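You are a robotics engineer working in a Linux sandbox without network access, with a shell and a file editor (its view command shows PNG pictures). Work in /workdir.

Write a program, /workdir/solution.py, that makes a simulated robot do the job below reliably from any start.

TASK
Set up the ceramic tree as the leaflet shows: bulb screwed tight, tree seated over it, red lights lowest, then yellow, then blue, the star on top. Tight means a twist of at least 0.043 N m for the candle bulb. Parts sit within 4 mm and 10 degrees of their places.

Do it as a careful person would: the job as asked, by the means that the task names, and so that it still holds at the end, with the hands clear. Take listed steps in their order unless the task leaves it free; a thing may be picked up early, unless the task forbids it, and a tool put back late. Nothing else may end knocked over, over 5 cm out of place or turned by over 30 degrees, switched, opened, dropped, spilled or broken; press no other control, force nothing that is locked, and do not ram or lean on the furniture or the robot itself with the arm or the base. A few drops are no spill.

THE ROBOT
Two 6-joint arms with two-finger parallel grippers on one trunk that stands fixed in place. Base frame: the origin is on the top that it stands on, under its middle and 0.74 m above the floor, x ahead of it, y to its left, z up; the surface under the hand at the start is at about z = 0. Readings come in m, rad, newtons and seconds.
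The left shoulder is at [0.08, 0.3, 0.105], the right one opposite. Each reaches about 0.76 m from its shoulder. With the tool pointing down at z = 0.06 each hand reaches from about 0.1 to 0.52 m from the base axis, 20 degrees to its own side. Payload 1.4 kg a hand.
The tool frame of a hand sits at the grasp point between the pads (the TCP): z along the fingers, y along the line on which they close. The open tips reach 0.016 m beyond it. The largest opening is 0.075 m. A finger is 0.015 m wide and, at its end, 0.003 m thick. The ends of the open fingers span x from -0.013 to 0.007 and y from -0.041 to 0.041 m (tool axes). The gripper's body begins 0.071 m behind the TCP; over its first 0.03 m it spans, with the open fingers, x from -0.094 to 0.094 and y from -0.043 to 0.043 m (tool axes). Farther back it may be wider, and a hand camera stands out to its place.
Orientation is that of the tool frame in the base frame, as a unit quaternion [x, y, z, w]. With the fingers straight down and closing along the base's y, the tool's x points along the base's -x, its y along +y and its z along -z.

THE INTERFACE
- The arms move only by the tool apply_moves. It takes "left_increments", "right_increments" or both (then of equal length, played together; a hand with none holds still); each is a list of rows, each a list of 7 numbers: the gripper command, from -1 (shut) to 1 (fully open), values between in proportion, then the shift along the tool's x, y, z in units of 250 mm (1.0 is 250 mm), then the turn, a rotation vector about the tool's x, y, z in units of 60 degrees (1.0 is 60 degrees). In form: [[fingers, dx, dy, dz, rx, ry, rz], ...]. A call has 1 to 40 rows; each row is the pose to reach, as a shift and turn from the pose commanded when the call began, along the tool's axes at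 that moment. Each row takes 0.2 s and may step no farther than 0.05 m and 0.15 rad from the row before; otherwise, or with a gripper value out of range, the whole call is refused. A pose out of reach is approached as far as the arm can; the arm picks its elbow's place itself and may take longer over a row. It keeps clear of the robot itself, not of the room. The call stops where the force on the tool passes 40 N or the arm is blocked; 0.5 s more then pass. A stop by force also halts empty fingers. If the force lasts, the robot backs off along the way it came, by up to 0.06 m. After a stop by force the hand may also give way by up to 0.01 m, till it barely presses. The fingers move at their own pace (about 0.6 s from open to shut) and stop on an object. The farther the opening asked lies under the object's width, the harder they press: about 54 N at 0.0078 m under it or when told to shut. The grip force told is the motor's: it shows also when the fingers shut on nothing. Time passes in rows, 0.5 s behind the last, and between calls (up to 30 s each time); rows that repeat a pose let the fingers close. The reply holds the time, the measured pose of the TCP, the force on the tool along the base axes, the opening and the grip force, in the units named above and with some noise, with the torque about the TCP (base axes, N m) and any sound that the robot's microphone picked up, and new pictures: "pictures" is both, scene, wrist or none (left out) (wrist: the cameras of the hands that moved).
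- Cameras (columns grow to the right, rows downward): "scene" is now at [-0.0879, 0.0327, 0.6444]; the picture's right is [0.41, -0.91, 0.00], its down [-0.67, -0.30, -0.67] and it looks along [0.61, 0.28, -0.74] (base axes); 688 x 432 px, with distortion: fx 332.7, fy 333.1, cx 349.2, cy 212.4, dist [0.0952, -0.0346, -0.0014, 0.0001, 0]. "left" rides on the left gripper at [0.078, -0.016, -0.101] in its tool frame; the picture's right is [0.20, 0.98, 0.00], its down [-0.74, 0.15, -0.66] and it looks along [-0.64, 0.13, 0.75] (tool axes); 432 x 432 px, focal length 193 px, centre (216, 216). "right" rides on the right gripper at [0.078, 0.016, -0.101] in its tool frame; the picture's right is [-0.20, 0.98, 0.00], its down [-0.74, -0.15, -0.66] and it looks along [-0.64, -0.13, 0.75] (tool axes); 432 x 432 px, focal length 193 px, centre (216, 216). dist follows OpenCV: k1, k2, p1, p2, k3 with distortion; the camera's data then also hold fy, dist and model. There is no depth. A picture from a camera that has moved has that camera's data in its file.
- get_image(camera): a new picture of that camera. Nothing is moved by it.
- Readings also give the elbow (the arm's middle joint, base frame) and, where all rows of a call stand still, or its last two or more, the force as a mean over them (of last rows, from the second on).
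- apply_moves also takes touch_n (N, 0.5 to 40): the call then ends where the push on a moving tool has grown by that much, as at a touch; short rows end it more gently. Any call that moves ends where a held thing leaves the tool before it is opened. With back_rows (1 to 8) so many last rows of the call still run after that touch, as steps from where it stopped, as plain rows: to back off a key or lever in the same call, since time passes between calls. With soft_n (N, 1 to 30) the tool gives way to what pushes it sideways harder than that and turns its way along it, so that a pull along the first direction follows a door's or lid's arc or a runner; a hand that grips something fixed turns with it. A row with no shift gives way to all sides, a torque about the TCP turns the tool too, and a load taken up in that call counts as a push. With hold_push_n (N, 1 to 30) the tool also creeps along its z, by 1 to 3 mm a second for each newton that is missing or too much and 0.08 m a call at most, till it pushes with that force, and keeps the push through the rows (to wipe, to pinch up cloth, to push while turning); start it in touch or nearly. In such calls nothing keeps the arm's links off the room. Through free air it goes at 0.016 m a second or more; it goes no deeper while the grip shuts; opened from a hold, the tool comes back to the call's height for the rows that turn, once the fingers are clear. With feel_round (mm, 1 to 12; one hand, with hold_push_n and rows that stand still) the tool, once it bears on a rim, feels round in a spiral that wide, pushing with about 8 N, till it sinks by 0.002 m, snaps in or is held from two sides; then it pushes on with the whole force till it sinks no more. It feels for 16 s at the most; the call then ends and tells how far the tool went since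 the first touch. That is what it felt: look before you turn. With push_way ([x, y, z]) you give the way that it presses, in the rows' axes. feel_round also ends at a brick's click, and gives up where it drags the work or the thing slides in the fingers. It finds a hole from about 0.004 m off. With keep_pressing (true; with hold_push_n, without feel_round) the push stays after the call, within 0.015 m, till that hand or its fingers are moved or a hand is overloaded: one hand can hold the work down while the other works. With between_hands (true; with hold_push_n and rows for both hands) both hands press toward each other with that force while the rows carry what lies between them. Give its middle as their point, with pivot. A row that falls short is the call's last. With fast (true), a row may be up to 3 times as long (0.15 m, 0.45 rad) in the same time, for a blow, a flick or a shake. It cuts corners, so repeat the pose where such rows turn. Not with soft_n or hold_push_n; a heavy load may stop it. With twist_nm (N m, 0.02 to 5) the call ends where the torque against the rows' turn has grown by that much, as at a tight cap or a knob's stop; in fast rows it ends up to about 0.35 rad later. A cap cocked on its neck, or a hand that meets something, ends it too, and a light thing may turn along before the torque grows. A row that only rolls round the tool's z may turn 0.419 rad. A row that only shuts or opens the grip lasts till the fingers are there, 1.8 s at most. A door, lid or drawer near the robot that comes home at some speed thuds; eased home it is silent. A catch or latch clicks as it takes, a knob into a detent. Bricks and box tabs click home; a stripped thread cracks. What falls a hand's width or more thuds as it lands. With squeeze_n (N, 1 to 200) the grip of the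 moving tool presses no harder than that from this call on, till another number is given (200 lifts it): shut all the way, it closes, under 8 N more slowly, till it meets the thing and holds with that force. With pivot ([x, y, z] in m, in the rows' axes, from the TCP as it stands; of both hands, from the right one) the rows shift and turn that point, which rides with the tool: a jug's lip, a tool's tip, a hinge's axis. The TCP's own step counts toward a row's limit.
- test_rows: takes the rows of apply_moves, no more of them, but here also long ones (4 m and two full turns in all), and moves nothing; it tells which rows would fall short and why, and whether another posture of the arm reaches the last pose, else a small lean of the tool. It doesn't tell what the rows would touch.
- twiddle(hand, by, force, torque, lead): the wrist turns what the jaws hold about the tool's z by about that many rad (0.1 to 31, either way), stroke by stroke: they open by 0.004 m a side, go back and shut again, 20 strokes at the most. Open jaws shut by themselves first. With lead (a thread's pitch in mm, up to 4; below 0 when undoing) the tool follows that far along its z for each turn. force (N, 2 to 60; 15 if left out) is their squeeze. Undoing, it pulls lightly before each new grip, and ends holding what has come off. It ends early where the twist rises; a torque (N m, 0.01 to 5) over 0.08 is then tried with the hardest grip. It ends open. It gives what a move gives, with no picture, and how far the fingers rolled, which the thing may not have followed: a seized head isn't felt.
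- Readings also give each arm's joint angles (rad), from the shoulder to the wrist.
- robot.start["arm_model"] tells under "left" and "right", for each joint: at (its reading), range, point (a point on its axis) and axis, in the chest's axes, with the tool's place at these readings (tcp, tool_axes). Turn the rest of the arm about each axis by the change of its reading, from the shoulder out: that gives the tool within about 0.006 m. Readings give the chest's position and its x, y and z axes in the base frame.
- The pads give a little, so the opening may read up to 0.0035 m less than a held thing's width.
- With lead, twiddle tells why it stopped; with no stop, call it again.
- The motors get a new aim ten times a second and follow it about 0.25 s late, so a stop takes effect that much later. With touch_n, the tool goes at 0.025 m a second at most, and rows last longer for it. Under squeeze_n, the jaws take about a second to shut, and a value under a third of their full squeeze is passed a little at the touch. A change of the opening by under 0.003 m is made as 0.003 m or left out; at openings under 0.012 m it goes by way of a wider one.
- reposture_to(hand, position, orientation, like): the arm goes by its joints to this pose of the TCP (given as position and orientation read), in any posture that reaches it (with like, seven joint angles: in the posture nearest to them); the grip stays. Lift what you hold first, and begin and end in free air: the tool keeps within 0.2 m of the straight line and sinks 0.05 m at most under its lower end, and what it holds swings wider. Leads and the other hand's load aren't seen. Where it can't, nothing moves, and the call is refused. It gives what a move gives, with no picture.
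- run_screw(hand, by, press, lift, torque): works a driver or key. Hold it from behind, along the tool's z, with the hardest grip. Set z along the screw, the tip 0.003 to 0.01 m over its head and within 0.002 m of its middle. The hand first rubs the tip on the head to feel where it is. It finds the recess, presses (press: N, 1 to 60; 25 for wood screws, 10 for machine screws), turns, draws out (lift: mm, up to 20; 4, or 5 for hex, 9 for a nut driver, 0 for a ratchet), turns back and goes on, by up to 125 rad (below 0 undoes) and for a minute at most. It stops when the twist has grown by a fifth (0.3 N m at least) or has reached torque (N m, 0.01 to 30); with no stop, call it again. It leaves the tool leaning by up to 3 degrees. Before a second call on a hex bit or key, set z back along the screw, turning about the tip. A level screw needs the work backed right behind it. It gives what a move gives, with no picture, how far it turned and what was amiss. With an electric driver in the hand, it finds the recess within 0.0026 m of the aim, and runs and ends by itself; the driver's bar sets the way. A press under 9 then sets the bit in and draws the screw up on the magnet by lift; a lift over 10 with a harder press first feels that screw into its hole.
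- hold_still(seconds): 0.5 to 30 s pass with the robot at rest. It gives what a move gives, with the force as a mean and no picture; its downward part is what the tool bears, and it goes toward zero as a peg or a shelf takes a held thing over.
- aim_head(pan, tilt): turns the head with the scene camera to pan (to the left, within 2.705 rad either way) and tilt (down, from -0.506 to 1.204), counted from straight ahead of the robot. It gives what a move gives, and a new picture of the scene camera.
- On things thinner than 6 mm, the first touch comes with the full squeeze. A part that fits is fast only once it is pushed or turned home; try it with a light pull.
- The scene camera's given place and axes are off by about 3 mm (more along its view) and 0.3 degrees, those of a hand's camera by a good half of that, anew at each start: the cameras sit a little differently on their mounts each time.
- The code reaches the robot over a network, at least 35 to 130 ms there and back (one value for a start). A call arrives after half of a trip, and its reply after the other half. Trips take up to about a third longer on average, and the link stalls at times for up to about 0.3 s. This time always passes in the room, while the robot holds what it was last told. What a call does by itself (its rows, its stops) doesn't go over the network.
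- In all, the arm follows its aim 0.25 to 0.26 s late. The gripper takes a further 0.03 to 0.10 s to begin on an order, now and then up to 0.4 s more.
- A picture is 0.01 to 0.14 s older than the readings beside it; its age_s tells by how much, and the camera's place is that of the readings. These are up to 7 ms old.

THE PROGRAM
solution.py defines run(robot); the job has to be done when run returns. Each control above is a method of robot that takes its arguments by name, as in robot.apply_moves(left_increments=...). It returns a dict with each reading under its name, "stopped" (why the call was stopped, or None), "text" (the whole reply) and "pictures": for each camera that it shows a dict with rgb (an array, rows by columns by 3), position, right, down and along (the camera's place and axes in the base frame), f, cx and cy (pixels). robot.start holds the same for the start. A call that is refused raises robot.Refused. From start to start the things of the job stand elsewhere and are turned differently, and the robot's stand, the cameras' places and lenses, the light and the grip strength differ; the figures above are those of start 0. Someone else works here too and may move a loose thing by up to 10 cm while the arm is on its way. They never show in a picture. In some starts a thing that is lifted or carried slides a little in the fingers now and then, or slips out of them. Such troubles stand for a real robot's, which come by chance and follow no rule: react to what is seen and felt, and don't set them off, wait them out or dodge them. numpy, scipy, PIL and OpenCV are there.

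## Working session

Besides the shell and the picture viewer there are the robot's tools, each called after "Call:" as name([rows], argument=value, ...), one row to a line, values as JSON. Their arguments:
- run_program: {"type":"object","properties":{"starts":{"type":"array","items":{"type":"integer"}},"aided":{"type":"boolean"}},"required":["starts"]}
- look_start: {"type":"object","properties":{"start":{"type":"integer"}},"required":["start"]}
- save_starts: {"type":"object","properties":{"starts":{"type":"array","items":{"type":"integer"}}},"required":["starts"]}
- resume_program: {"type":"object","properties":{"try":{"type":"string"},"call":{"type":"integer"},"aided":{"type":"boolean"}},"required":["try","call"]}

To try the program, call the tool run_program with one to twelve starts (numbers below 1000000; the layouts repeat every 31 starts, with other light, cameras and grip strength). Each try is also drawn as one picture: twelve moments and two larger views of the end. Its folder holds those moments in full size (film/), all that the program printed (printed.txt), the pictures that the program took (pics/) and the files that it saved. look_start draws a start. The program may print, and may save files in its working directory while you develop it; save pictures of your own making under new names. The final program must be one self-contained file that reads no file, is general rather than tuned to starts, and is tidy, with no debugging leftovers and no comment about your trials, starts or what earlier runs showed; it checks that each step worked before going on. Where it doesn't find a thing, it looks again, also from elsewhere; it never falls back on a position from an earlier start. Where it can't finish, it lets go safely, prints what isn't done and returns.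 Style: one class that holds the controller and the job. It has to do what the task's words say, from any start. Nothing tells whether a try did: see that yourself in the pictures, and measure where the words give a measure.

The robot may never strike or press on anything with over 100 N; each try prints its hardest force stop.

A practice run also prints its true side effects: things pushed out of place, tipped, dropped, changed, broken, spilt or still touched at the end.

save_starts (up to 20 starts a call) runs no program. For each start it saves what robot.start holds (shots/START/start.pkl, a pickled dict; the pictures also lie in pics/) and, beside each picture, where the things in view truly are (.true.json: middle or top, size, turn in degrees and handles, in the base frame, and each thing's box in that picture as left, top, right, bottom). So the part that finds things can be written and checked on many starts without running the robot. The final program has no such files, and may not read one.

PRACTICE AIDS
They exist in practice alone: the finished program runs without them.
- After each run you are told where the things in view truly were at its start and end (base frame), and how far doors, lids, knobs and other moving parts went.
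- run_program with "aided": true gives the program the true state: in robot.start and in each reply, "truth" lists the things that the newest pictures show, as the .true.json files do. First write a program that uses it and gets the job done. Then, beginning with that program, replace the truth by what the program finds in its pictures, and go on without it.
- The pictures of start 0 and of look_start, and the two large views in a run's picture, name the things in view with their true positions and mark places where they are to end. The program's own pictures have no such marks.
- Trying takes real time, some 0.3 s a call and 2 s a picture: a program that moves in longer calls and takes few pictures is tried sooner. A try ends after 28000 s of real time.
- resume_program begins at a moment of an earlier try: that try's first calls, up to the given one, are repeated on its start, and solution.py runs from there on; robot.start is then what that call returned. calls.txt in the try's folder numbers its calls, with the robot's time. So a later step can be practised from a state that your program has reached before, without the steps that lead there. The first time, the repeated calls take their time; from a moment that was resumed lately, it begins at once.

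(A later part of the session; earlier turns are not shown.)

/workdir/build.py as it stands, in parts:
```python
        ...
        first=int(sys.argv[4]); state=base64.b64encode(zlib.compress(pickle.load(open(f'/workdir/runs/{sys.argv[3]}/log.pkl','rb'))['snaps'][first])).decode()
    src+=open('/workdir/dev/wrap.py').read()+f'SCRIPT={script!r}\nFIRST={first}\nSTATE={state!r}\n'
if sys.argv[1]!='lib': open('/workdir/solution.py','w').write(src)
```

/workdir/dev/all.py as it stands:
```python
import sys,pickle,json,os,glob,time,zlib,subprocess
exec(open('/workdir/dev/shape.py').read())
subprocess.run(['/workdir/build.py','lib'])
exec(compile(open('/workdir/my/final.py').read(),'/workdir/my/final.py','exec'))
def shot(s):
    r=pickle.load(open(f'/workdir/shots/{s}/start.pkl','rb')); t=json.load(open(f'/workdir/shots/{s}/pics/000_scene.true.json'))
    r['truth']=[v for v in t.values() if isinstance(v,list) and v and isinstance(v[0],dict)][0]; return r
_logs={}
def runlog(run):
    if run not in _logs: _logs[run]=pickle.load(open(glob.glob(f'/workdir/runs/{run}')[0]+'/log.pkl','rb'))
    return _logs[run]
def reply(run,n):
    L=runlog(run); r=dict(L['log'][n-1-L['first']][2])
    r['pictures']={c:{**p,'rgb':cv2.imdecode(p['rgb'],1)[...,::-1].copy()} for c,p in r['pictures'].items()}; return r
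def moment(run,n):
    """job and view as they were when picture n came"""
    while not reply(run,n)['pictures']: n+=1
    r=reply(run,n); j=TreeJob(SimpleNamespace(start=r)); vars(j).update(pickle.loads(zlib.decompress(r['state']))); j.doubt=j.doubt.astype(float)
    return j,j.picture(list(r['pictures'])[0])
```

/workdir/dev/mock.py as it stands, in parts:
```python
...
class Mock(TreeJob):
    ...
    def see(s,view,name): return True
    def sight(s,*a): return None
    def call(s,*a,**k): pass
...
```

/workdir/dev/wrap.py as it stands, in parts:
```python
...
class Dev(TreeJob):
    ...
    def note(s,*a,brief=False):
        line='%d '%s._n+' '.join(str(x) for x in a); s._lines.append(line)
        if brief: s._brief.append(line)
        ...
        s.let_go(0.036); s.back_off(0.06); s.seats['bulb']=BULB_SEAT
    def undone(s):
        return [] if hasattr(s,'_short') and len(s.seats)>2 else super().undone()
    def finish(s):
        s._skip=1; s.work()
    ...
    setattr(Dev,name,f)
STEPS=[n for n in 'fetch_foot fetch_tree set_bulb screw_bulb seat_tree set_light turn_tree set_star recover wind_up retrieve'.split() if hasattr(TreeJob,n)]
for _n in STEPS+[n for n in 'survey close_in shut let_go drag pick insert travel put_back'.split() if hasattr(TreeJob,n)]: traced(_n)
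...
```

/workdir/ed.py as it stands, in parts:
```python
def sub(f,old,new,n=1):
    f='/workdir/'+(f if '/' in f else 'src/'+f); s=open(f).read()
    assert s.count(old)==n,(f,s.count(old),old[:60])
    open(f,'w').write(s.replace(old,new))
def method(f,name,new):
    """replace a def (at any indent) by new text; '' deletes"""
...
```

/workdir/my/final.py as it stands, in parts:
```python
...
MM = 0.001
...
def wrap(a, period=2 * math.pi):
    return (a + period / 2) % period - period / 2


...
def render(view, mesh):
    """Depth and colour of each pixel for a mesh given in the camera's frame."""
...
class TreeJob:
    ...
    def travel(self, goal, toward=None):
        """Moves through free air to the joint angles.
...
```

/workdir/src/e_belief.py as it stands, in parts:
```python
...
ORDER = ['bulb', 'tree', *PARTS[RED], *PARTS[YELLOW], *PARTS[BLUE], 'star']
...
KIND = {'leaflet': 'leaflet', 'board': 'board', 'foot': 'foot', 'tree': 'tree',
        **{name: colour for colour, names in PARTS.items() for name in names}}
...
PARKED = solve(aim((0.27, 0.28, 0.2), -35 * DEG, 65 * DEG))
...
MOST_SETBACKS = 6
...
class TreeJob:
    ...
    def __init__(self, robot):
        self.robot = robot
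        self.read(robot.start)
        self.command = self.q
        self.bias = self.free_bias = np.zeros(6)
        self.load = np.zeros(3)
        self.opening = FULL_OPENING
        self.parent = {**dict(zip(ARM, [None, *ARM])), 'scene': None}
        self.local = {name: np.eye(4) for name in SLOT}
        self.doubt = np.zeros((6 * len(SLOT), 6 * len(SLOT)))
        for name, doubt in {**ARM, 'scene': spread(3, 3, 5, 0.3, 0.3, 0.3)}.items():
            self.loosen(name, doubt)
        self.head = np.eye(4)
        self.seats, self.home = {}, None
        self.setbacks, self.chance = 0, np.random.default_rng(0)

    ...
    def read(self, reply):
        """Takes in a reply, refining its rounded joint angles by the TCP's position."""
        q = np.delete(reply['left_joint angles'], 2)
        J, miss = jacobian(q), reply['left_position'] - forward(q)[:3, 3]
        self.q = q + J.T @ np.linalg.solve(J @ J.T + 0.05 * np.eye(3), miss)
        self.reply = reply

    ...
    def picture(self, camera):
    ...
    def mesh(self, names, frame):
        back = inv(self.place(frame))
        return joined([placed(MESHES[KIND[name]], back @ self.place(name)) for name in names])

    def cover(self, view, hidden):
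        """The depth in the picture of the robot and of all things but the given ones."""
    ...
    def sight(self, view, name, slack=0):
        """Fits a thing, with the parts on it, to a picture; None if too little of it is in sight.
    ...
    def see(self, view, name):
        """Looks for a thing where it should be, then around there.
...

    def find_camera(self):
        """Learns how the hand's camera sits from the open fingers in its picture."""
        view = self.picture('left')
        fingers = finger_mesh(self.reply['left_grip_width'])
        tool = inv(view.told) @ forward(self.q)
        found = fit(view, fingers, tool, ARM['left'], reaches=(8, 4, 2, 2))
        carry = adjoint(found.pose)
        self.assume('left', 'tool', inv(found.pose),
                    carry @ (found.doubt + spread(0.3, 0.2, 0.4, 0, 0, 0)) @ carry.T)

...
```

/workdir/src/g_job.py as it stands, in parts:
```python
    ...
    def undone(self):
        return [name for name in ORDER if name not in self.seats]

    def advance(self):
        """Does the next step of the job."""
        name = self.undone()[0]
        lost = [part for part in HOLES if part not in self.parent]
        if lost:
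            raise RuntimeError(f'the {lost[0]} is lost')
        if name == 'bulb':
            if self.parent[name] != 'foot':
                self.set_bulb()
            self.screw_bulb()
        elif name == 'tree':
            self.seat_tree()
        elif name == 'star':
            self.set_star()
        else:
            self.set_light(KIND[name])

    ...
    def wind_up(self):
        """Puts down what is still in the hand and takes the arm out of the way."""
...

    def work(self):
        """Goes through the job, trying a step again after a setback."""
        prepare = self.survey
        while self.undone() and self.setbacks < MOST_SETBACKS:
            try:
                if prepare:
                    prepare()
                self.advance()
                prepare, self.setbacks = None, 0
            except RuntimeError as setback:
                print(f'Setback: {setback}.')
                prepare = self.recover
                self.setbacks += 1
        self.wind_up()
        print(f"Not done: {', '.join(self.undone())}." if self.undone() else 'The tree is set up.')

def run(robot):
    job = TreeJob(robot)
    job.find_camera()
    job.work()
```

```bash
cd /workdir && cat > /tmp/e2.py <<'EOF'
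from ed import *
sub('e_belief.py','''    def find_camera(self):
''','''    def shows(self, view, name):
        """Whether a part's colour shows at its place in a picture; None if that is hidden."""
        mask = render(view, self.mesh([name], view.camera))[0] + 5 * MM < self.cover(view, [name])
        return bool(view.suits[mask, KIND[name]].mean() > 0.15) if mask.sum() > 20 else None

    def find_camera(self):
''')
sub('g_job.py','''    def advance(self):
''','''    def inspect(self):
        """Looks with the hand clear, through both cameras, whether all parts are still on."""
        self.travel(PARKED)
        views = [self.picture(camera) for camera in ('scene', 'left')]
        if not any([self.see(view, 'tree') for view in views]):
            raise RuntimeError('the tree is not seen where it should be')
        for name in ORDER[2:]:
            shown = [self.shows(view, name) for view in views]
            if False in shown and True not in shown:
                del self.seats[name], self.parent[name]
        self.finished = not self.undone()

    def advance(self):
''')
sub('g_job.py','''        name = self.undone()[0]
        lost''','''        name = next(iter(self.undone()), None)
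        lost''')
sub('g_job.py','''        if name == 'bulb':
            if self.parent[name] != 'foot':''','''        if name is None:
            self.inspect()
        elif name == 'bulb':
            if self.parent[name] != 'foot':''')
sub('e_belief.py','self.seats, self.home = {}, None','self.seats, self.home, self.finished = {}, None, False')
method('g_job.py','work','''
    def work(self):
        """Goes through the job, trying a step again after a setback."""
        prepare = self.survey
        while not self.finished and self.setbacks < MOST_SETBACKS:
            try:
                if prepare:
                    prepare()
                self.advance()
                prepare, self.setbacks = None, 0
            except (RuntimeError, ValueError) as setback:
                print(f'Setback: {setback}.')
                prepare = self.recover
                self.setbacks += 1
        if self.finished:
            print('The tree is set up.')
        else:
            self.wind_up()
            print(f"Not done: {', '.join(self.undone()) or 'the last check'}.")
''')
s=open('/workdir/dev/wrap.py').read()
s=s.replace('''    def undone(s):
        return [] if hasattr(s,'_short') and len(s.seats)>2 else super().undone()
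''','''    def advance(s):
        super().advance()
        if hasattr(s,'_short') and len(s.seats)>2: s.finished=True
    def shows(s,view,name):
        mask = render(view, s.mesh([name], view.camera))[0] + 5 * MM < s.cover(view, [name])
        s.note(' shows',view.camera,name,mask.sum(),'%.2f'%(view.suits[mask, KIND[name]].sum()/max(1,mask.sum()))); return super().shows(view,name)
''').replace("recover wind_up retrieve","recover wind_up retrieve inspect")
open('/workdir/dev/wrap.py','w').write(s)
s=open('/workdir/dev/mock.py').read()
s=s.replace("    def sight(s,*a)","    def shows(s,*a): return True\n    def sight(s,*a)")
open('/workdir/dev/mock.py','w').write(s)
EOF
PYTHONPATH=/workdir python3 /tmp/e2.py; tail -25 src/g_job.py | cat -A | tail -8; python3 dev/mock.py 0 && ./build.py dev
```

```text
        else:$
            self.wind_up()$
            print(f"Not done: {', '.join(self.undone()) or 'the last check'}.")$
$
def run(robot):$
    job = TreeJob(robot)$
    job.find_camera()$
    job.work()$
The tree is set up.
0 foot(az0,p48) r0.575>0.489 r0.747>0.675 screw58:119 screw58:119 tree(az0,p20) [ 0.43 -0.01] 390 221 26s
```

Call:
run_program(starts=[44,57,31,51,47,50,32,33,34,35,36,37], aided=true)

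```text
start 44: the program ran to its end; ended at 912 s after 486 calls; force stops 0; side effects: none; picture: runs/023_start44/film.png
truly, at the start (base frame, m): tree foot middle [0.57, 0.029, 0.027], turned -167.0 degrees; glazed tree middle [0.776, -0.023, 0.094], turned -178.0 degrees; peg light middle [0.379, 0.097, 0.022], turned -160.0 degrees; peg light middle [0.355, 0.046, 0.022], turned -160.0 degrees; peg light middle [0.331, -0.005, 0.022], turned -160.0 degrees; peg light middle [0.266, 0.056, 0.022], turned -160.0 degrees; peg light middle [0.407, 0.022, 0.022], turned -160.0 degrees; peg light middle [0.342, 0.083, 0.022], turned -160.0 degrees; peg light middle [0.318, 0.032, 0.022], turned -160.0 degrees; peg light middle [0.294, -0.019, 0.022], turned -160.0 degrees; peg light middle [0.393, 0.06, 0.022], turned -160.0 degrees; peg light middle [0.369, 0.008, 0.022], turned -160.0 degrees; peg light middle [0.304, 0.07, 0.022], turned -160.0 degrees; peg light middle [0.28, 0.018, 0.022], turned -160.0 degrees; tree star middle [0.25, -0.03, 0.035], turned -160.0 degrees; candle bulb middle [0.228, 0.031, 0.029], turned -160.0 degrees
truly, at the end (base frame, m): tree foot middle [0.5, 0.145, 0.027], turned 179.0 degrees; glazed tree middle [0.5, 0.144, 0.122], turned 179.0 degrees; peg light middle [0.448, 0.199, 0.056], turned -169.0 degrees; peg light middle [0.355, 0.046, 0.022], turned -158.0 degrees; peg light middle [0.331, -0.006, 0.022], turned -99.0 degrees; peg light middle [0.266, 0.056, 0.022], turned -160.0 degrees; peg light middle [0.406, 0.023, 0.022], turned -160.0 degrees; peg light middle [0.341, 0.084, 0.022], turned -160.0 degrees; peg light middle [0.318, 0.032, 0.022], turned -160.0 degrees; peg light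 middle [0.294, -0.019, 0.022], turned -160.0 degrees; peg light middle [0.393, 0.06, 0.022], turned -160.0 degrees; peg light middle [0.369, 0.009, 0.022], turned -169.0 degrees; peg light middle [0.304, 0.07, 0.022], turned -160.0 degrees; peg light middle [0.28, 0.019, 0.022], turned -160.0 degrees; tree star middle [0.25, -0.03, 0.035], turned -160.0 degrees; tree leaflet middle [0.411, -0.156, 0.152], turned -122.0 degrees
338 insert Setback: the tree is not seen where it should be.
352 insert Setback: the tree is not seen where it should be.
396 insert Setback: the tree is not seen where it should be.
418 insert Setback: the tree is not seen where it should be.
463 insert Setback: the tree is not seen where it should be.
485 set_light Setback: the red light 2 needs a new grip.
Not done: red light 2, red light 3, red light 4, yellow light 1, yellow light 2, yellow light 3, yellow light 4, blue light 1, blue light 2, blue light 3, blue light 4, star.

calls 486 pics 143 cpu 37

start 57: the program ran to its end; ended at 1428 s after 771 calls; force stops 0; side effects: none; picture: runs/023_start57/film.png
truly, at the start (base frame, m): tree foot middle [0.566, 0.01, 0.027], turned 178.0 degrees; glazed tree middle [0.772, 0.02, 0.094], turned 165.0 degrees; peg light middle [0.396, 0.029, 0.022], turned -171.0 degrees; peg light middle [0.363, -0.017, 0.022], turned -171.0 degrees; peg light middle [0.331, -0.063, 0.022], turned -171.0 degrees; peg light middle [0.278, 0.01, 0.022], turned -171.0 degrees; peg light middle [0.409, -0.049, 0.022], turned -171.0 degrees; peg light middle [0.357, 0.023, 0.022], turned -171.0 degrees; peg light middle [0.324, -0.023, 0.022], turned -171.0 degrees; peg light middle [0.291, -0.069, 0.022], turned -171.0 degrees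; peg light middle [0.403, -0.01, 0.022], turned -171.0 degrees; peg light middle [0.37, -0.056, 0.022], turned -171.0 degrees; peg light middle [0.317, 0.016, 0.022], turned -171.0 degrees; peg light middle [0.285, -0.03, 0.022], turned -171.0 degrees; tree star middle [0.246, -0.072, 0.035], turned -171.0 degrees; candle bulb middle [0.235, -0.007, 0.029], turned -171.0 degrees
truly, at the end (base frame, m): tree foot middle [0.5, 0.113, 0.027], turned -42.0 degrees; glazed tree middle [0.5, 0.113, 0.122], turned -44.0 degrees; peg light middle [0.502, 0.038, 0.056], turned -39.0 degrees; peg light middle [0.425, 0.112, 0.056], turned -137.0 degrees; peg light middle [0.499, 0.189, 0.056], turned 118.0 degrees; peg light middle [0.542, 0.157, 0.101], turned 111.0 degrees; peg light middle [0.457, 0.155, 0.101], turned 107.0 degrees; peg light middle [0.305, -0.015, 0.022], turned 39.0 degrees; peg light middle [0.544, 0.072, 0.101], turned 140.0 degrees; peg light middle [0.403, -0.011, 0.022], turned -170.0 degrees; peg light middle [0.37, -0.057, 0.022], turned -170.0 degrees; peg light middle [0.318, 0.015, 0.022], turned -170.0 degrees; peg light middle [0.285, -0.031, 0.022], turned -170.0 degrees; tree star middle [0.246, -0.073, 0.035], turned -171.0 degrees; tree leaflet middle [0.636, -0.232, 0.133], turned -175.0 degrees; peg light board middle [0.319, -0.026, 0.008], turned -170.0 degrees
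345 insert Setback: the tree is not seen where it should be.
361 insert Setback: the tree is not seen where it should be.
392 close_in Setback: the tree is not seen where it should be.
409 close_in Setback: the tree is not seen where it should be.
584 insert Setback: the yellow light 2 is not seen where it should be.
699 insert Setback: the yellow light 3 is not seen where it should be.
713 insert Setback: the yellow light 3 is not seen where it should be.
722 insert Setback: the yellow light 3 is not seen where it should be.
736 insert Setback: the yellow light 3 is not seen where it should be.
745 insert Setback: the yellow light 3 is not seen where it should be.
759 insert Setback: the yellow light 3 is not seen where it should be.
762 insert Not done: yellow light 3, blue light 1, blue light 2, blue light 3, blue light 4, star.

calls 771 pics 236 cpu 90

start 31: the program ran to its end; ended at 1267 s after 705 calls; force stops 0; side effects: none; picture: runs/023_start31/film.png
truly, at the start (base frame, m): tree foot middle [0.579, 0.053, 0.027], turned 175.0 degrees; glazed tree middle [0.783, 0.114, 0.094], turned 148.0 degrees; peg light middle [0.412, 0.188, 0.022], turned -159.0 degrees; peg light middle [0.389, 0.136, 0.022], turned -159.0 degrees; peg light middle [0.367, 0.084, 0.022], turned -159.0 degrees; peg light middle [0.3, 0.144, 0.022], turned -159.0 degrees; peg light middle [0.441, 0.114, 0.022], turned -159.0 degrees; peg light middle [0.375, 0.173, 0.022], turned -159.0 degrees; peg light middle [0.352, 0.122, 0.022], turned -159.0 degrees; peg light middle [0.33, 0.07, 0.022], turned -159.0 degrees; peg light middle [0.427, 0.151, 0.022], turned -159.0 degrees; peg light middle [0.404, 0.099, 0.022], turned -159.0 degrees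; peg light middle [0.338, 0.159, 0.022], turned -159.0 degrees; peg light middle [0.315, 0.107, 0.022], turned -159.0 degrees; tree star middle [0.286, 0.058, 0.035], turned -159.0 degrees; candle bulb middle [0.262, 0.118, 0.029], turned -159.0 degrees
truly, at the end (base frame, m): tree foot middle [0.53, 0.205, 0.027], turned 83.0 degrees; glazed tree middle [0.53, 0.205, 0.122], turned 81.0 degrees; peg light middle [0.469, 0.161, 0.056], turned -160.0 degrees; peg light middle [0.487, 0.266, 0.056], turned -166.0 degrees; peg light middle [0.574, 0.144, 0.056], turned 56.0 degrees; peg light middle [0.54, 0.264, 0.101], turned 136.0 degrees; peg light middle [0.471, 0.215, 0.101], turned -161.0 degrees; peg light middle [0.521, 0.146, 0.101], turned -72.0 degrees; peg light middle [0.494, 0.178, 0.144], turned -101.0 degrees; peg light middle [0.557, 0.168, 0.144], turned -96.0 degrees; peg light middle [0.505, 0.241, 0.144], turned -173.0 degrees; tree star middle [0.531, 0.205, 0.234], turned 171.0 degrees; tree leaflet middle [0.47, -0.216, 0.133], turned 169.0 degrees; peg light board middle [0.345, 0.12, 0.008], turned -158.0 degrees
The tree is set up.

calls 705 pics 223 cpu 60

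start 51: the program ran to its end; ended at 1414 s after 765 calls; force stops 0; side effects: none; picture: runs/023_start51/film.png
truly, at the start (base frame, m): tree foot middle [0.569, -0.007, 0.027], turned 170.0 degrees; glazed tree middle [0.753, 0.098, 0.094], turned -179.0 degrees; peg light middle [0.427, 0.149, 0.022], turned -179.0 degrees; peg light middle [0.387, 0.109, 0.022], turned -179.0 degrees; peg light middle [0.348, 0.069, 0.022], turned -179.0 degrees; peg light middle [0.307, 0.148, 0.022], turned -179.0 degrees; peg light middle [0.428, 0.069, 0.022], turned -179.0 degrees; peg light middle [0.387, 0.149, 0.022], turned -179.0 degrees; peg light middle [0.347, 0.109, 0.022], turned -179.0 degrees; peg light middle [0.308, 0.068, 0.022], turned -179.0 degrees; peg light middle [0.427, 0.109, 0.022], turned -179.0 degrees; peg light middle [0.388, 0.069, 0.022], turned -179.0 degrees; peg light middle [0.347, 0.149, 0.022], turned -179.0 degrees; peg light middle [0.307, 0.108, 0.022], turned -179.0 degrees; tree star middle [0.263, 0.073, 0.035], turned -179.0 degrees; candle bulb middle [0.262, 0.138, 0.029], turned -179.0 degrees
truly, at the end (base frame, m): tree foot middle [0.394, -0.03, 0.027], turned 25.0 degrees; glazed tree middle [0.394, -0.029, 0.122], turned 23.0 degrees; peg light middle [0.366, -0.099, 0.056], turned -18.0 degrees; peg light middle [0.324, -0.001, 0.056], turned -180.0 degrees; peg light middle [0.423, 0.04, 0.056], turned 94.0 degrees; peg light middle [0.45, -0.006, 0.101], turned 70.0 degrees; peg light middle [0.371, 0.026, 0.101], turned 130.0 degrees; peg light middle [0.417, -0.085, 0.101], turned 50.0 degrees; peg light middle [0.339, -0.053, 0.101], turned 123.0 degrees; peg light middle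 [0.352, -0.012, 0.144], turned 102.0 degrees; peg light middle [0.436, -0.047, 0.144], turned 105.0 degrees; peg light middle [0.377, -0.071, 0.144], turned -166.0 degrees; peg light middle [0.411, 0.012, 0.144], turned 108.0 degrees; tree star middle [0.394, -0.029, 0.234], turned 113.0 degrees; peg light board middle [0.341, 0.109, 0.008], turned -179.0 degrees; tree leaflet middle [0.753, -0.269, 0.133], turned 156.0 degrees
508 insert Setback: the yellow light 4 is not seen where it should be.
The tree is set up.

calls 765 pics 230 cpu 66

start 47: the program ran to its end; ended at 1330 s after 725 calls; force stops 0; side effects: none; picture: runs/023_start47/film.png
truly, at the start (base frame, m): tree foot middle [0.567, 0.047, 0.027], turned -168.0 degrees; glazed tree middle [0.75, 0.086, 0.094], turned 174.0 degrees; peg light middle [0.413, -0.013, 0.022], turned 168.0 degrees; peg light middle [0.366, -0.044, 0.022], turned 168.0 degrees; peg light middle [0.319, -0.075, 0.022], turned 168.0 degrees; peg light middle [0.296, 0.011, 0.022], turned 168.0 degrees; peg light middle [0.397, -0.091, 0.022], turned 168.0 degrees; peg light middle [0.374, -0.005, 0.022], turned 168.0 degrees; peg light middle [0.327, -0.036, 0.022], turned 168.0 degrees; peg light middle [0.28, -0.067, 0.022], turned 168.0 degrees; peg light middle [0.405, -0.052, 0.022], turned 168.0 degrees; peg light middle [0.358, -0.083, 0.022], turned 168.0 degrees; peg light middle [0.335, 0.003, 0.022], turned 168.0 degrees; peg light middle [0.288, -0.028, 0.022], turned 168.0 degrees; tree star middle [0.236, -0.054, 0.035], turned 168.0 degrees; candle bulb middle [0.249, 0.01, 0.029], turned 168.0 degrees
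truly, at the end (base frame, m): tree foot middle [0.482, 0.086, 0.027], turned 162.0 degrees; glazed tree middle [0.482, 0.086, 0.122], turned 164.0 degrees; peg light middle [0.417, 0.049, 0.056], turned -132.0 degrees; peg light middle [0.446, 0.152, 0.056], turned 159.0 degrees; peg light middle [0.519, 0.02, 0.056], turned -35.0 degrees; peg light middle [0.424, 0.102, 0.101], turned -139.0 degrees; peg light middle [0.466, 0.028, 0.101], turned -71.0 degrees; peg light middle [0.499, 0.144, 0.101], turned -163.0 degrees; peg light middle [0.504, 0.046, 0.144], turned -119.0 degrees; peg light middle [0.443, 0.064, 0.144], turned -110.0 degrees; peg light middle [0.461, 0.125, 0.144], turned 166.0 degrees; tree star middle [0.482, 0.086, 0.234], turned 165.0 degrees; peg light board middle [0.321, -0.034, 0.008], turned 168.0 degrees; tree leaflet middle [0.664, -0.232, 0.133], turned -180.0 degrees
The tree is set up.

calls 725 pics 220 cpu 56

start 50: the program ran to its end; ended at 111 s after 41 calls; force stops 0; side effects: none; picture: runs/023_start50/film.png
truly, at the start (base frame, m): tree foot middle [0.592, 0.029, 0.027], turned -178.0 degrees; glazed tree middle [0.764, 0.024, 0.094], turned 177.0 degrees; peg light middle [0.313, 0.165, 0.022], turned -130.0 degrees; peg light middle [0.329, 0.111, 0.022], turned -129.0 degrees; peg light middle [0.346, 0.056, 0.022], turned -133.0 degrees; peg light middle [0.256, 0.059, 0.022], turned -114.0 degrees; peg light middle [0.38, 0.125, 0.025], turned -127.0 degrees; peg light middle [0.289, 0.128, 0.026], turned -126.0 degrees; peg light middle [0.31, 0.075, 0.022], turned -130.0 degrees; peg light middle [0.327, 0.021, 0.022], turned -138.0 degrees; peg light middle [0.348, 0.146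, 0.022], turned -130.0 degrees; peg light middle [0.365, 0.091, 0.022], turned -130.0 degrees; peg light middle [0.272, 0.093, 0.024], turned -129.0 degrees; peg light middle [0.291, 0.04, 0.022], turned -129.0 degrees; tree star middle [0.302, -0.016, 0.035], turned -125.0 degrees; candle bulb middle [0.243, 0.015, 0.029], turned -128.0 degrees
truly, at the end (base frame, m): tree foot middle [0.592, 0.029, 0.027], turned -178.0 degrees; glazed tree middle [0.764, 0.024, 0.094], turned 177.0 degrees; peg light middle [0.313, 0.165, 0.022], turned -130.0 degrees; peg light middle [0.329, 0.111, 0.022], turned -129.0 degrees; peg light middle [0.346, 0.056, 0.022], turned -133.0 degrees; peg light middle [0.256, 0.059, 0.022], turned -114.0 degrees; peg light middle [0.38, 0.125, 0.025], turned -127.0 degrees; peg light middle [0.289, 0.128, 0.026], turned -126.0 degrees; peg light middle [0.31, 0.075, 0.022], turned -130.0 degrees; peg light middle [0.327, 0.021, 0.022], turned -138.0 degrees; peg light middle [0.348, 0.146, 0.022], turned -130.0 degrees; peg light middle [0.365, 0.091, 0.022], turned -130.0 degrees; peg light middle [0.272, 0.093, 0.024], turned -129.0 degrees; peg light middle [0.291, 0.04, 0.022], turned -129.0 degrees; tree star middle [0.302, -0.016, 0.035], turned -125.0 degrees; candle bulb middle [0.243, 0.015, 0.029], turned -128.0 degrees
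5 survey Setback: the foot is not found.
12 survey Setback: the foot is not found.
19 survey Setback: the foot is not found.
26 survey Setback: the foot is not found.
33 survey Setback: the foot is not found.
40 survey Setback: the foot is not found.
Not done: bulb, tree, red light 1, red light 2, red light 3, red light 4, yellow light 1, yellow light 2, yellow light 3, yellow light 4, blue light 1, blue light 2, blue light 3, blue light 4, star.

calls 41 pics 29 cpu 53

start 32: the program ran to its end; ended at 1426 s after 795 calls; force stops 0; side effects: none; picture: runs/023_start32/film.png
truly, at the start (base frame, m): tree foot middle [0.558, 0.019, 0.027], turned 175.0 degrees; glazed tree middle [0.755, 0.047, 0.094], turned 169.0 degrees; peg light middle [0.43, -0.022, 0.022], turned 166.0 degrees; peg light middle [0.382, -0.052, 0.022], turned 166.0 degrees; peg light middle [0.334, -0.081, 0.022], turned 166.0 degrees; peg light middle [0.314, 0.006, 0.022], turned 166.0 degrees; peg light middle [0.412, -0.1, 0.022], turned 166.0 degrees; peg light middle [0.392, -0.013, 0.022], turned 166.0 degrees; peg light middle [0.343, -0.042, 0.022], turned 166.0 degrees; peg light middle [0.295, -0.072, 0.022], turned 166.0 degrees; peg light middle [0.421, -0.061, 0.022], turned 166.0 degrees; peg light middle [0.373, -0.09, 0.022], turned 166.0 degrees; peg light middle [0.353, -0.003, 0.022], turned 166.0 degrees; peg light middle [0.304, -0.033, 0.022], turned 166.0 degrees; tree star middle [0.252, -0.056, 0.035], turned 166.0 degrees; candle bulb middle [0.268, 0.007, 0.029], turned 166.0 degrees
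truly, at the end (base frame, m): tree foot middle [0.482, 0.09, 0.027], turned -111.0 degrees; glazed tree middle [0.482, 0.09, 0.122], turned -113.0 degrees; peg light middle [0.509, 0.02, 0.056], turned -49.0 degrees; peg light middle [0.454, 0.16, 0.056], turned 159.0 degrees; peg light middle [0.412, 0.063, 0.056], turned -101.0 degrees; peg light middle [0.506, 0.145, 0.101], turned 102.0 degrees; peg light middle [0.458, 0.035, 0.101], turned -160.0 degrees; peg light middle [0.427, 0.114, 0.101], turned 75.0 degrees; peg light middle [0.44, 0.074, 0.144], turned -119.0 degrees; peg light middle [0.498, 0.048, 0.144], turned -121.0 degrees; peg light middle [0.465, 0.132, 0.144], turned 159.0 degrees; tree star middle [0.482, 0.09, 0.234], turned 157.0 degrees; tree leaflet middle [0.59, -0.285, 0.133], turned 173.0 degrees; peg light board middle [0.337, -0.041, 0.008], turned 166.0 degrees
The tree is set up.

calls 795 pics 236 cpu 59

start 33: the program ran to its end; ended at 1412 s after 789 calls; force stops 0; side effects: none; picture: runs/023_start33/film.png
truly, at the start (base frame, m): tree foot middle [0.567, -0.002, 0.027], turned 178.0 degrees; glazed tree middle [0.791, 0.077, 0.094], turned 162.0 degrees; peg light middle [0.402, 0.094, 0.022], turned -158.0 degrees; peg light middle [0.379, 0.042, 0.022], turned -158.0 degrees; peg light middle [0.357, -0.01, 0.022], turned -158.0 degrees; peg light middle [0.29, 0.049, 0.022], turned -158.0 degrees; peg light middle [0.431, 0.019, 0.022], turned -158.0 degrees; peg light middle [0.364, 0.079, 0.022], turned -158.0 degrees; peg light middle [0.342, 0.027, 0.022], turned -158.0 degrees; peg light middle [0.32, -0.025, 0.022], turned -158.0 degrees; peg light middle [0.416, 0.056,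 0.022], turned -158.0 degrees; peg light middle [0.394, 0.004, 0.022], turned -158.0 degrees; peg light middle [0.327, 0.064, 0.022], turned -158.0 degrees; peg light middle [0.305, 0.012, 0.022], turned -158.0 degrees; tree star middle [0.276, -0.037, 0.035], turned -158.0 degrees; candle bulb middle [0.252, 0.023, 0.029], turned -158.0 degrees
truly, at the end (base frame, m): tree foot middle [0.502, 0.155, 0.027], turned 65.0 degrees; glazed tree middle [0.502, 0.155, 0.122], turned 63.0 degrees; peg light middle [0.479, 0.227, 0.056], turned 157.0 degrees; peg light middle [0.524, 0.083, 0.056], turned 59.0 degrees; peg light middle [0.43, 0.132, 0.056], turned -143.0 degrees; peg light middle [0.449, 0.183, 0.101], turned -156.0 degrees; peg light middle [0.474, 0.102, 0.101], turned -129.0 degrees; peg light middle [0.515, 0.112, 0.144], turned -96.0 degrees; peg light middle [0.459, 0.141, 0.144], turned -98.0 degrees; peg light middle [0.488, 0.198, 0.144], turned -172.0 degrees; tree star middle [0.502, 0.155, 0.234], turned 153.0 degrees; tree leaflet middle [0.536, -0.203, 0.133], turned -177.0 degrees; peg light board middle [0.336, 0.026, 0.008], turned -158.0 degrees
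58 close_in Setback: a pose is out of reach.
The tree is set up.

calls 789 pics 242 cpu 64

start 34: the program ran to its end; ended at 1427 s after 788 calls; force stops 0; side effects: none; picture: runs/023_start34/film.png
truly, at the start (base frame, m): tree foot middle [0.569, 0.051, 0.027], turned -172.0 degrees; glazed tree middle [0.778, 0.101, 0.094], turned 172.0 degrees; peg light middle [0.435, 0.135, 0.022], turned -168.0 degrees; peg light middle [0.404, 0.088, 0.022], turned -168.0 degrees; peg light middle [0.373, 0.04, 0.022], turned -168.0 degrees; peg light middle [0.318, 0.111, 0.022], turned -168.0 degrees; peg light middle [0.452, 0.057, 0.022], turned -168.0 degrees; peg light middle [0.396, 0.127, 0.022], turned -168.0 degrees; peg light middle [0.365, 0.08, 0.022], turned -168.0 degrees; peg light middle [0.334, 0.032, 0.022], turned -168.0 degrees; peg light middle [0.443, 0.096, 0.022], turned -168.0 degrees; peg light middle [0.413, 0.049, 0.022], turned -168.0 degrees; peg light middle [0.357, 0.119, 0.022], turned -168.0 degrees; peg light middle [0.326, 0.071, 0.022], turned -168.0 degrees; tree star middle [0.289, 0.028, 0.035], turned -168.0 degrees; candle bulb middle [0.276, 0.092, 0.029], turned -168.0 degrees
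truly, at the end (base frame, m): tree foot middle [0.53, 0.207, 0.027], turned -64.0 degrees; glazed tree middle [0.53, 0.207, 0.122], turned -66.0 degrees; peg light middle [0.504, 0.137, 0.056], turned -44.0 degrees; peg light middle [0.46, 0.234, 0.056], turned -137.0 degrees; peg light middle [0.557, 0.277, 0.056], turned 168.0 degrees; peg light middle [0.506, 0.262, 0.101], turned 163.0 degrees; peg light middle [0.475, 0.183, 0.101], turned -120.0 degrees; peg light middle [0.555, 0.152, 0.101], turned -140.0 degrees; peg light middle [0.572, 0.191, 0.144], turned 106.0 degrees; peg light middle [0.488, 0.223, 0.144], turned -161.0 degrees; peg light middle [0.515, 0.165, 0.144], turned -148.0 degrees; peg light middle [0.547, 0.249, 0.144], turned 125.0 degrees; tree star middle [0.53, 0.207, 0.234], turned -156.0 degrees; peg light board middle [0.359, 0.08, 0.008], turned -169.0 degrees; tree leaflet middle [0.616, -0.28, 0.133], turned 161.0 degrees
The tree is set up.

calls 788 pics 234 cpu 60

start 35: the program ran to its end; ended at 1331 s after 754 calls; force stops 0; side effects: none; picture: runs/023_start35/film.png
truly, at the start (base frame, m): tree foot middle [0.584, 0.047, 0.027], turned 170.0 degrees; glazed tree middle [0.769, 0.043, 0.094], turned -169.0 degrees; peg light middle [0.403, 0.131, 0.022], turned -163.0 degrees; peg light middle [0.377, 0.081, 0.022], turned -163.0 degrees; peg light middle [0.35, 0.031, 0.022], turned -163.0 degrees; peg light middle [0.288, 0.095, 0.022], turned -163.0 degrees; peg light middle [0.427, 0.054, 0.022], turned -163.0 degrees; peg light middle [0.365, 0.119, 0.022], turned -163.0 degrees; peg light middle [0.338, 0.069, 0.022], turned -163.0 degrees; peg light middle [0.312, 0.019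, 0.022], turned -163.0 degrees; peg light middle [0.415, 0.093, 0.022], turned -163.0 degrees; peg light middle [0.388, 0.042, 0.022], turned -163.0 degrees; peg light middle [0.326, 0.107, 0.022], turned -163.0 degrees; peg light middle [0.3, 0.057, 0.022], turned -163.0 degrees; tree star middle [0.268, 0.01, 0.035], turned -163.0 degrees; candle bulb middle [0.248, 0.072, 0.029], turned -163.0 degrees
truly, at the end (base frame, m): tree foot middle [0.511, 0.175, 0.027], turned -44.0 degrees; glazed tree middle [0.511, 0.175, 0.122], turned -42.0 degrees; peg light middle [0.506, 0.25, 0.056], turned 163.0 degrees; peg light middle [0.436, 0.17, 0.056], turned -114.0 degrees; peg light middle [0.466, 0.215, 0.101], turned -168.0 degrees; peg light middle [0.471, 0.13, 0.101], turned -163.0 degrees; peg light middle [0.551, 0.22, 0.101], turned -142.0 degrees; peg light middle [0.466, 0.172, 0.144], turned -45.0 degrees; peg light middle [0.509, 0.22, 0.144], turned -136.0 degrees; peg light middle [0.514, 0.13, 0.144], turned -25.0 degrees; tree star middle [0.511, 0.175, 0.234], turned 139.0 degrees; peg light board middle [0.331, 0.067, 0.008], turned -162.0 degrees; tree leaflet middle [0.695, -0.254, 0.133], turned 165.0 degrees
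The tree is set up.

calls 754 pics 238 cpu 59

start 36: the program ran to its end; ended at 1474 s after 831 calls; force stops 0; side effects: none; picture: runs/023_start36/film.png
truly, at the start (base frame, m): tree foot middle [0.57, 0.079, 0.027], turned -167.0 degrees; glazed tree middle [0.768, 0.034, 0.094], turned 156.0 degrees; peg light middle [0.414, 0.016, 0.022], turned -176.0 degrees; peg light middle [0.377, -0.027, 0.022], turned -176.0 degrees; peg light middle [0.34, -0.07, 0.022], turned -176.0 degrees; peg light middle [0.294, 0.007, 0.022], turned -176.0 degrees; peg light middle [0.42, -0.064, 0.022], turned -176.0 degrees; peg light middle [0.374, 0.013, 0.022], turned -176.0 degrees; peg light middle [0.337, -0.03, 0.022], turned -176.0 degrees; peg light middle [0.3, -0.073, 0.022], turned -176.0 degrees; peg light middle [0.417, -0.024, 0.022], turned -176.0 degrees; peg light middle [0.38, -0.067, 0.022], turned -176.0 degrees; peg light middle [0.334, 0.01, 0.022], turned -176.0 degrees; peg light middle [0.297, -0.033, 0.022], turned -176.0 degrees; tree star middle [0.255, -0.071, 0.035], turned -176.0 degrees; candle bulb middle [0.25, -0.007, 0.029], turned -176.0 degrees
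truly, at the end (base frame, m): tree foot middle [0.492, 0.098, 0.027], turned 157.0 degrees; glazed tree middle [0.492, 0.098, 0.122], turned 159.0 degrees; peg light middle [0.462, 0.166, 0.056], turned 170.0 degrees; peg light middle [0.423, 0.067, 0.056], turned -105.0 degrees; peg light middle [0.522, 0.029, 0.056], turned -25.0 degrees; peg light middle [0.436, 0.119, 0.101], turned -144.0 degrees; peg light middle [0.514, 0.153, 0.101], turned -152.0 degrees; peg light middle [0.47, 0.042, 0.101], turned -10.0 degrees; peg light middle [0.51, 0.057, 0.144], turned -112.0 degrees; peg light middle [0.474, 0.139, 0.144], turned 166.0 degrees; peg light middle [0.533, 0.116, 0.144], turned 159.0 degrees; peg light middle [0.451, 0.08, 0.144], turned -94.0 degrees; tree star middle [0.492, 0.098, 0.234], turned 158.0 degrees; tree leaflet middle [0.533, -0.244, 0.133], turned 173.0 degrees; peg light board middle [0.331, -0.029, 0.008], turned -175.0 degrees
599 turn_tree Setback: the tree is not seen where it should be.
The tree is set up.

calls 831 pics 230 cpu 70

start 37: the program ran to its end; ended at 1361 s after 749 calls; force stops 0; side effects: none; picture: runs/023_start37/film.png
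truly, at the start (base frame, m): tree foot middle [0.58, 0.016, 0.027], turned -165.0 degrees; glazed tree middle [0.76, 0.058, 0.094], turned 173.0 degrees; peg light middle [0.425, -0.011, 0.022], turned 141.0 degrees; peg light middle [0.369, -0.017, 0.022], turned 141.0 degrees; peg light middle [0.313, -0.023, 0.022], turned 141.0 degrees; peg light middle [0.332, 0.065, 0.022], turned 141.0 degrees; peg light middle [0.375, -0.073, 0.022], turned 141.0 degrees; peg light middle [0.394, 0.014, 0.022], turned 141.0 degrees; peg light middle [0.338, 0.009, 0.022], turned 141.0 degrees; peg light middle [0.282, 0.003, 0.022], turned 141.0 degrees; peg light middle [0.4, -0.042, 0.022], turned 141.0 degrees; peg light middle [0.344, -0.048, 0.022], turned 141.0 degrees; peg light middle [0.363, 0.04, 0.022], turned 141.0 degrees; peg light middle [0.307, 0.034, 0.022], turned 141.0 degrees; tree star middle [0.25, 0.035, 0.035], turned 141.0 degrees; candle bulb middle [0.291, 0.085, 0.029], turned 141.0 degrees
truly, at the end (base frame, m): tree foot middle [0.495, 0.125, 0.027], turned -141.0 degrees; glazed tree middle [0.495, 0.125, 0.122], turned -140.0 degrees; peg light middle [0.501, 0.2, 0.056], turned 157.0 degrees; peg light middle [0.489, 0.05, 0.056], turned -81.0 degrees; peg light middle [0.421, 0.131, 0.056], turned -174.0 degrees; peg light middle [0.449, 0.086, 0.101], turned -141.0 degrees; peg light middle [0.457, 0.17, 0.101], turned -162.0 degrees; peg light middle [0.499, 0.17, 0.144], turned 170.0 degrees; peg light middle [0.492, 0.08, 0.144], turned -76.0 degrees; peg light middle [0.451, 0.128, 0.144], turned -92.0 degrees; tree star middle [0.495, 0.124, 0.234], turned 130.0 degrees; tree leaflet middle [0.627, -0.283, 0.133], turned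 169.0 degrees; peg light board middle [0.332, 0.012, 0.008], turned 141.0 degrees
The tree is set up.

calls 749 pics 224 cpu 54
```

```bash
cd /workdir; cat dev/fn.sh; cat dev/ov.py; . dev/fn.sh; grep -n "SETBACK" runs/023_start44/trace.txt; awk '$1>=325 && $1<=353' runs/023_start44/trace.txt | cut -c1-170
```

```text
trc () 
{ 
    awk -v a=$2 -v b=$3 '$1>=a && $1<=b' runs/$1/trace.txt | sed 's/ \+/ /g; s/bias.*//' | cut -c1-150
}
# ov.py run cols size n:name[:full] ...
exec(open('/workdir/dev/all.py').read())
run,cols,size=sys.argv[1],int(sys.argv[2]),int(sys.argv[3]); ims=[]
for a in sys.argv[4:]:
    n,*rest=a.split(':'); j,v=moment(run,int(n))
    if not rest: im=(255*(v.rgb[...,::-1].clip(0,255)/255)**0.8).astype(np.uint8); txt=a
    else:
        for name in rest[0].replace('_',' ').split(','):
            f=j.sight(v,name); own=[name]+[p for p in j.riders(name) if p in HOLES]; m=j.mesh(own,name); cv=j.cover(v,own)
            T=f.pose if f and 'e' not in rest[1:] else inv(j.place(v.camera))@j.place(name)
            if f and f.good: j.believe(f)
        box=(0,0)+v.rgb.shape[1::-1] if 'f' in rest[1:] else None
        l=outline(v,m,T,cv); ext=max(np.ptp(l.uv,axis=0))+20 if box is None else max(box)
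        im=draw(v,m,T,cv,sc=size/ext,box=box); txt=a+(' %.2f'%f.share if f else '')
    if v.camera=='left': im=im[::-1,::-1] if j.place('left')[2,1]>0 else im
    im=np.ascontiguousarray(im); cv2.putText(im,txt,(3,14),0,0.5,(0,255,255),1); ims.append(im)
mont(ims,cols,size)
428:338 SETBACK insert the tree is not seen where it should be
457:352 SETBACK insert the tree is not seen where it should be
528:396 SETBACK insert the tree is not seen where it should be
567:418 SETBACK insert the tree is not seen where it should be
640:463 SETBACK insert the tree is not seen where it should be
678:485 SETBACK set_light the red light 2 needs a new grip
325  saw board sh 0.74 n 1041 sur 0.7  [-0.4 -0.1  0.2  0.1  0.   0.1] at [317.1  27.8  -0. ] err [ 4.1 -3.1 -0. ] 0 0.2 0
325 > shut red light 3 45 t=624
327  saw board sh 0.74 n 1035 sur 0.7  [ 0.   0.2 -0.   0.1 -0.1  0.1] at [317.1  27.8  -0. ] err [ 4.1 -3.1 -0. ] 0 0.2 0
327  saw red light 3 sh 0.84 n 32 sur 0.7  [ 0.1  0.1  0.2 -0.4 -0.1 -0.1] at [335.3  -8.2   6.2] err [ 4.3 -2.2 -0.3] 12 0.0 0
328   move 10 by [ 0.1  0.1 19.9] err [-0.4 -0.8  2. ] bias [ 0 -6 -5  6  0  2] 
329   move 8 by [ 0.1  0.2 39.9] err [ 0.5 -0.9  0.4] bias [ 1 -4 -7  7  1  2] 
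330  saw board sh 0.73 n 755 sur 0.6  [-0.  -0.1  0.3 -0.  -0.1  0. ] at [317.1  27.9  -0. ] err [ 4.1 -3.1 -0. ] 0 0.2 0
330  saw red light 3 sh 0.91 n 60 sur 0.7  [-0.1  0.4 -0.2  1.6  0.8  0.5] at [335.2  -6.5  63.5] err [ 4.2 -2.4  0. ] 12 0.3 0
330 > insert red light 3 tree t=633
330 > travel tree t=633
331   move 15 by [84.3 65.8 13.1] err [ 0.1  2.  -3.2] bias [-1 -2 -4  6  1  5] 
332  saw tree sh 0.51 n 524 sur 0.6  [ 0.5  0.6  0.4 -0.  -0.2 -0. ] at [504.7 142.2  27.6] err [ 5.1 -1.8 -0.8] 0 0.2 0
333   move 2 by [ 7.2  8.7 -3.6] err [ 0.6  0.4 -1.2] bias [-2  0 -2  3  2  3] 
334   move 2 by [ 7.5  7.4 -1.4] err [ 0.6  0.4 -1.2] bias [-2  1 -1  1  4  2] 
335   move 2 by [ 7.4  7.6 -1. ] err [-1.1 -0.7  0.4] bias [ 0  2 -4  6  5  8] 
336   move 2 by [5.7 6.5 0.9] err [ 0.3  0.1 -0.5] bias [ 0  2 -2  3  6  4] 
337   move 5 by [ -0.3  -0.6 -10.4] err [-0.9  0.1 -2.4] bias [ 0  0  7 -6  6  0] 
338  sight left tree BAD sh 0.34 n 584 sur 0.6  [ 0.6  0.1  0.  -0.1  0.  -0.2]
338  sight left tree BAD sh 0.33 n 598 sur 0.3 slack [ 0.6 -0.2  0.1 -0.1 -0.  -0.5]
338  saw red light 3 sh 0.80 n 63 sur 0.7  [ 0.4 -0.7  0.2  1.8  1.3  0.5] at [450.5  89.8  65.6] err [ 4.5 -2.2  0.1] 13 0.1 0
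338 SETBACK insert the tree is not seen where it should be
338 > recover t=646
339   move 8 by [ 0.1  0.1 15. ] err [ 1.1 -0.9  6. ] bias [ 0 -3 -2  0  5  0] 
340   move 12 by [-15.3 -11.9  45.3] err [ 0.4 -0.3  1.9] bias [ 1  2 -6  5  3  1] 
341  saw tree sh 0.76 n 74 sur 0.4  [ 0.4 -0.1 -0.2 -0.   0.   0. ] at [504.8 142.1  27.6] err [ 5.1 -1.8 -0.8] 0 0.2 0
341 > survey t=652
341 > travel t=652
342   move 18 by [-159.7  198.3   51.4] err [-1.9  0.5 -1.7] bias [-3  0 -1  7 -2 -7] 
343  sight scene leaflet BAD sh 0.09 n 411 sur 2.5  [-0.4 24.9 -0.6 -0.1 -0.  -2.3]
343  sight scene leaflet BAD sh 0.07 n 294 sur 1.6  [ 8.6  8.2  0.6  0.  -0.   6.9]
343  sight scene leaflet BAD sh 0.13 n 399 sur 0.8  [-2.  -7.1  0.3 -0.  -0.  -1.4]
343  saw leaflet sh 0.51 n 440 sur 2.0  [  6.3 -17.1   1.2  -0.   -0.3  -1.7] at [ 411.9 -162.    -0. ] err [  42.9 -171.    -5.5] -43 0.1 0
343  saw board sh 0.78 n 395 sur 0.7  [ 1.2 -0.4  1.5  0.1  0.1 -0. ] at [317.7  28.   -0. ] err [ 4.7 -3.  -0. ] 0 0.1 0
343  saw tree sh 0.76 n 379 sur 0.6  [ 1.4  0.1 -1.2 -0.   0.1  0. ] at [505.6 142.2  27.7] err [ 5.9 -1.8 -0.7] 0 0.2 0
344  saw board sh 0.85 n 439 sur 1.1  [-0.3 -1.9  0.7 -0.1 -0.2  0.2] at [317.7  28.   -0. ] err
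344  saw tree sh 0.76 n 225 sur 1.1  [ 1.6 -0.8 -1.7  0.1  0.   0.1] at [505.7 142.2  27.5] err [ 6.  -1.8 -0.9] 0 0.2 0
344 > set_light 4 t=659
344 > insert red light 3 tree t=659
344 > travel tree t=659
345   move 16 by [ 120.8 -130.9  -70.5] err [ 2.  -3.8  1.1] bias [  2   6 -10   9   3   2] 
346  saw tree sh 0.65 n 809 sur 0.6  [-0.1 -0.9  0.2 -0.  -0.  -0.2] at [505.7 142.2  27.6] err [ 6.  -1.9 -0.8] 0 0.2 0
347   move 2 by [  9.1 -19.6  -3.1] err [-0.8  0.4  0.1] bias [ 2  3 -5  7  3  3] 
348   move 2 by [ 15.2 -13.4  -6. ] err [ 1.3 -1.1  0.8] bias [ 2  3 -7  3  4  3] 
349   move 2 by [ 16.9 -14.5  -7.1] err [ 0.3 -0.  -0.9] bias [ 2  2 -3 -2  3  1] 
350   move 2 by [ 15.3 -12.9 -10.4] err [ 0.6  0.2 -0.9] bias [ 0  2 -1 -7  2 -2] 
351   move 5 by [  0.1  -0.6 -10.5] err [-1.2  0.9  0.3] bias [ 1  0  0 -3  2  0] 
352  sight left tree BAD sh 0.37 n 507 sur 0.5  [-0.  -0.4  0.2 -0.1  0.  -0.2]
352  sight left tree BAD sh 0.38 n 500 sur 0.3 slack [-0.  -0.5  0.2 -0.1  0.  -0.3]
352  saw red light 3 sh 0.68 n 61 sur 0.9  [ 0.9 -1.5  0.4  1.7  1.1  0.3] at [451.8  88.8  62.9] err [ 4.8 -3.1  0.4] 14 0.2 0
352 SETBACK insert the tree is not seen where it should be
352 > recover t=672
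353   move 8 by [ 0.1  0.1 15. ] err [-0.6 -0.3  3.1] bias [ 2 -3 -1  0  2  0] 
```

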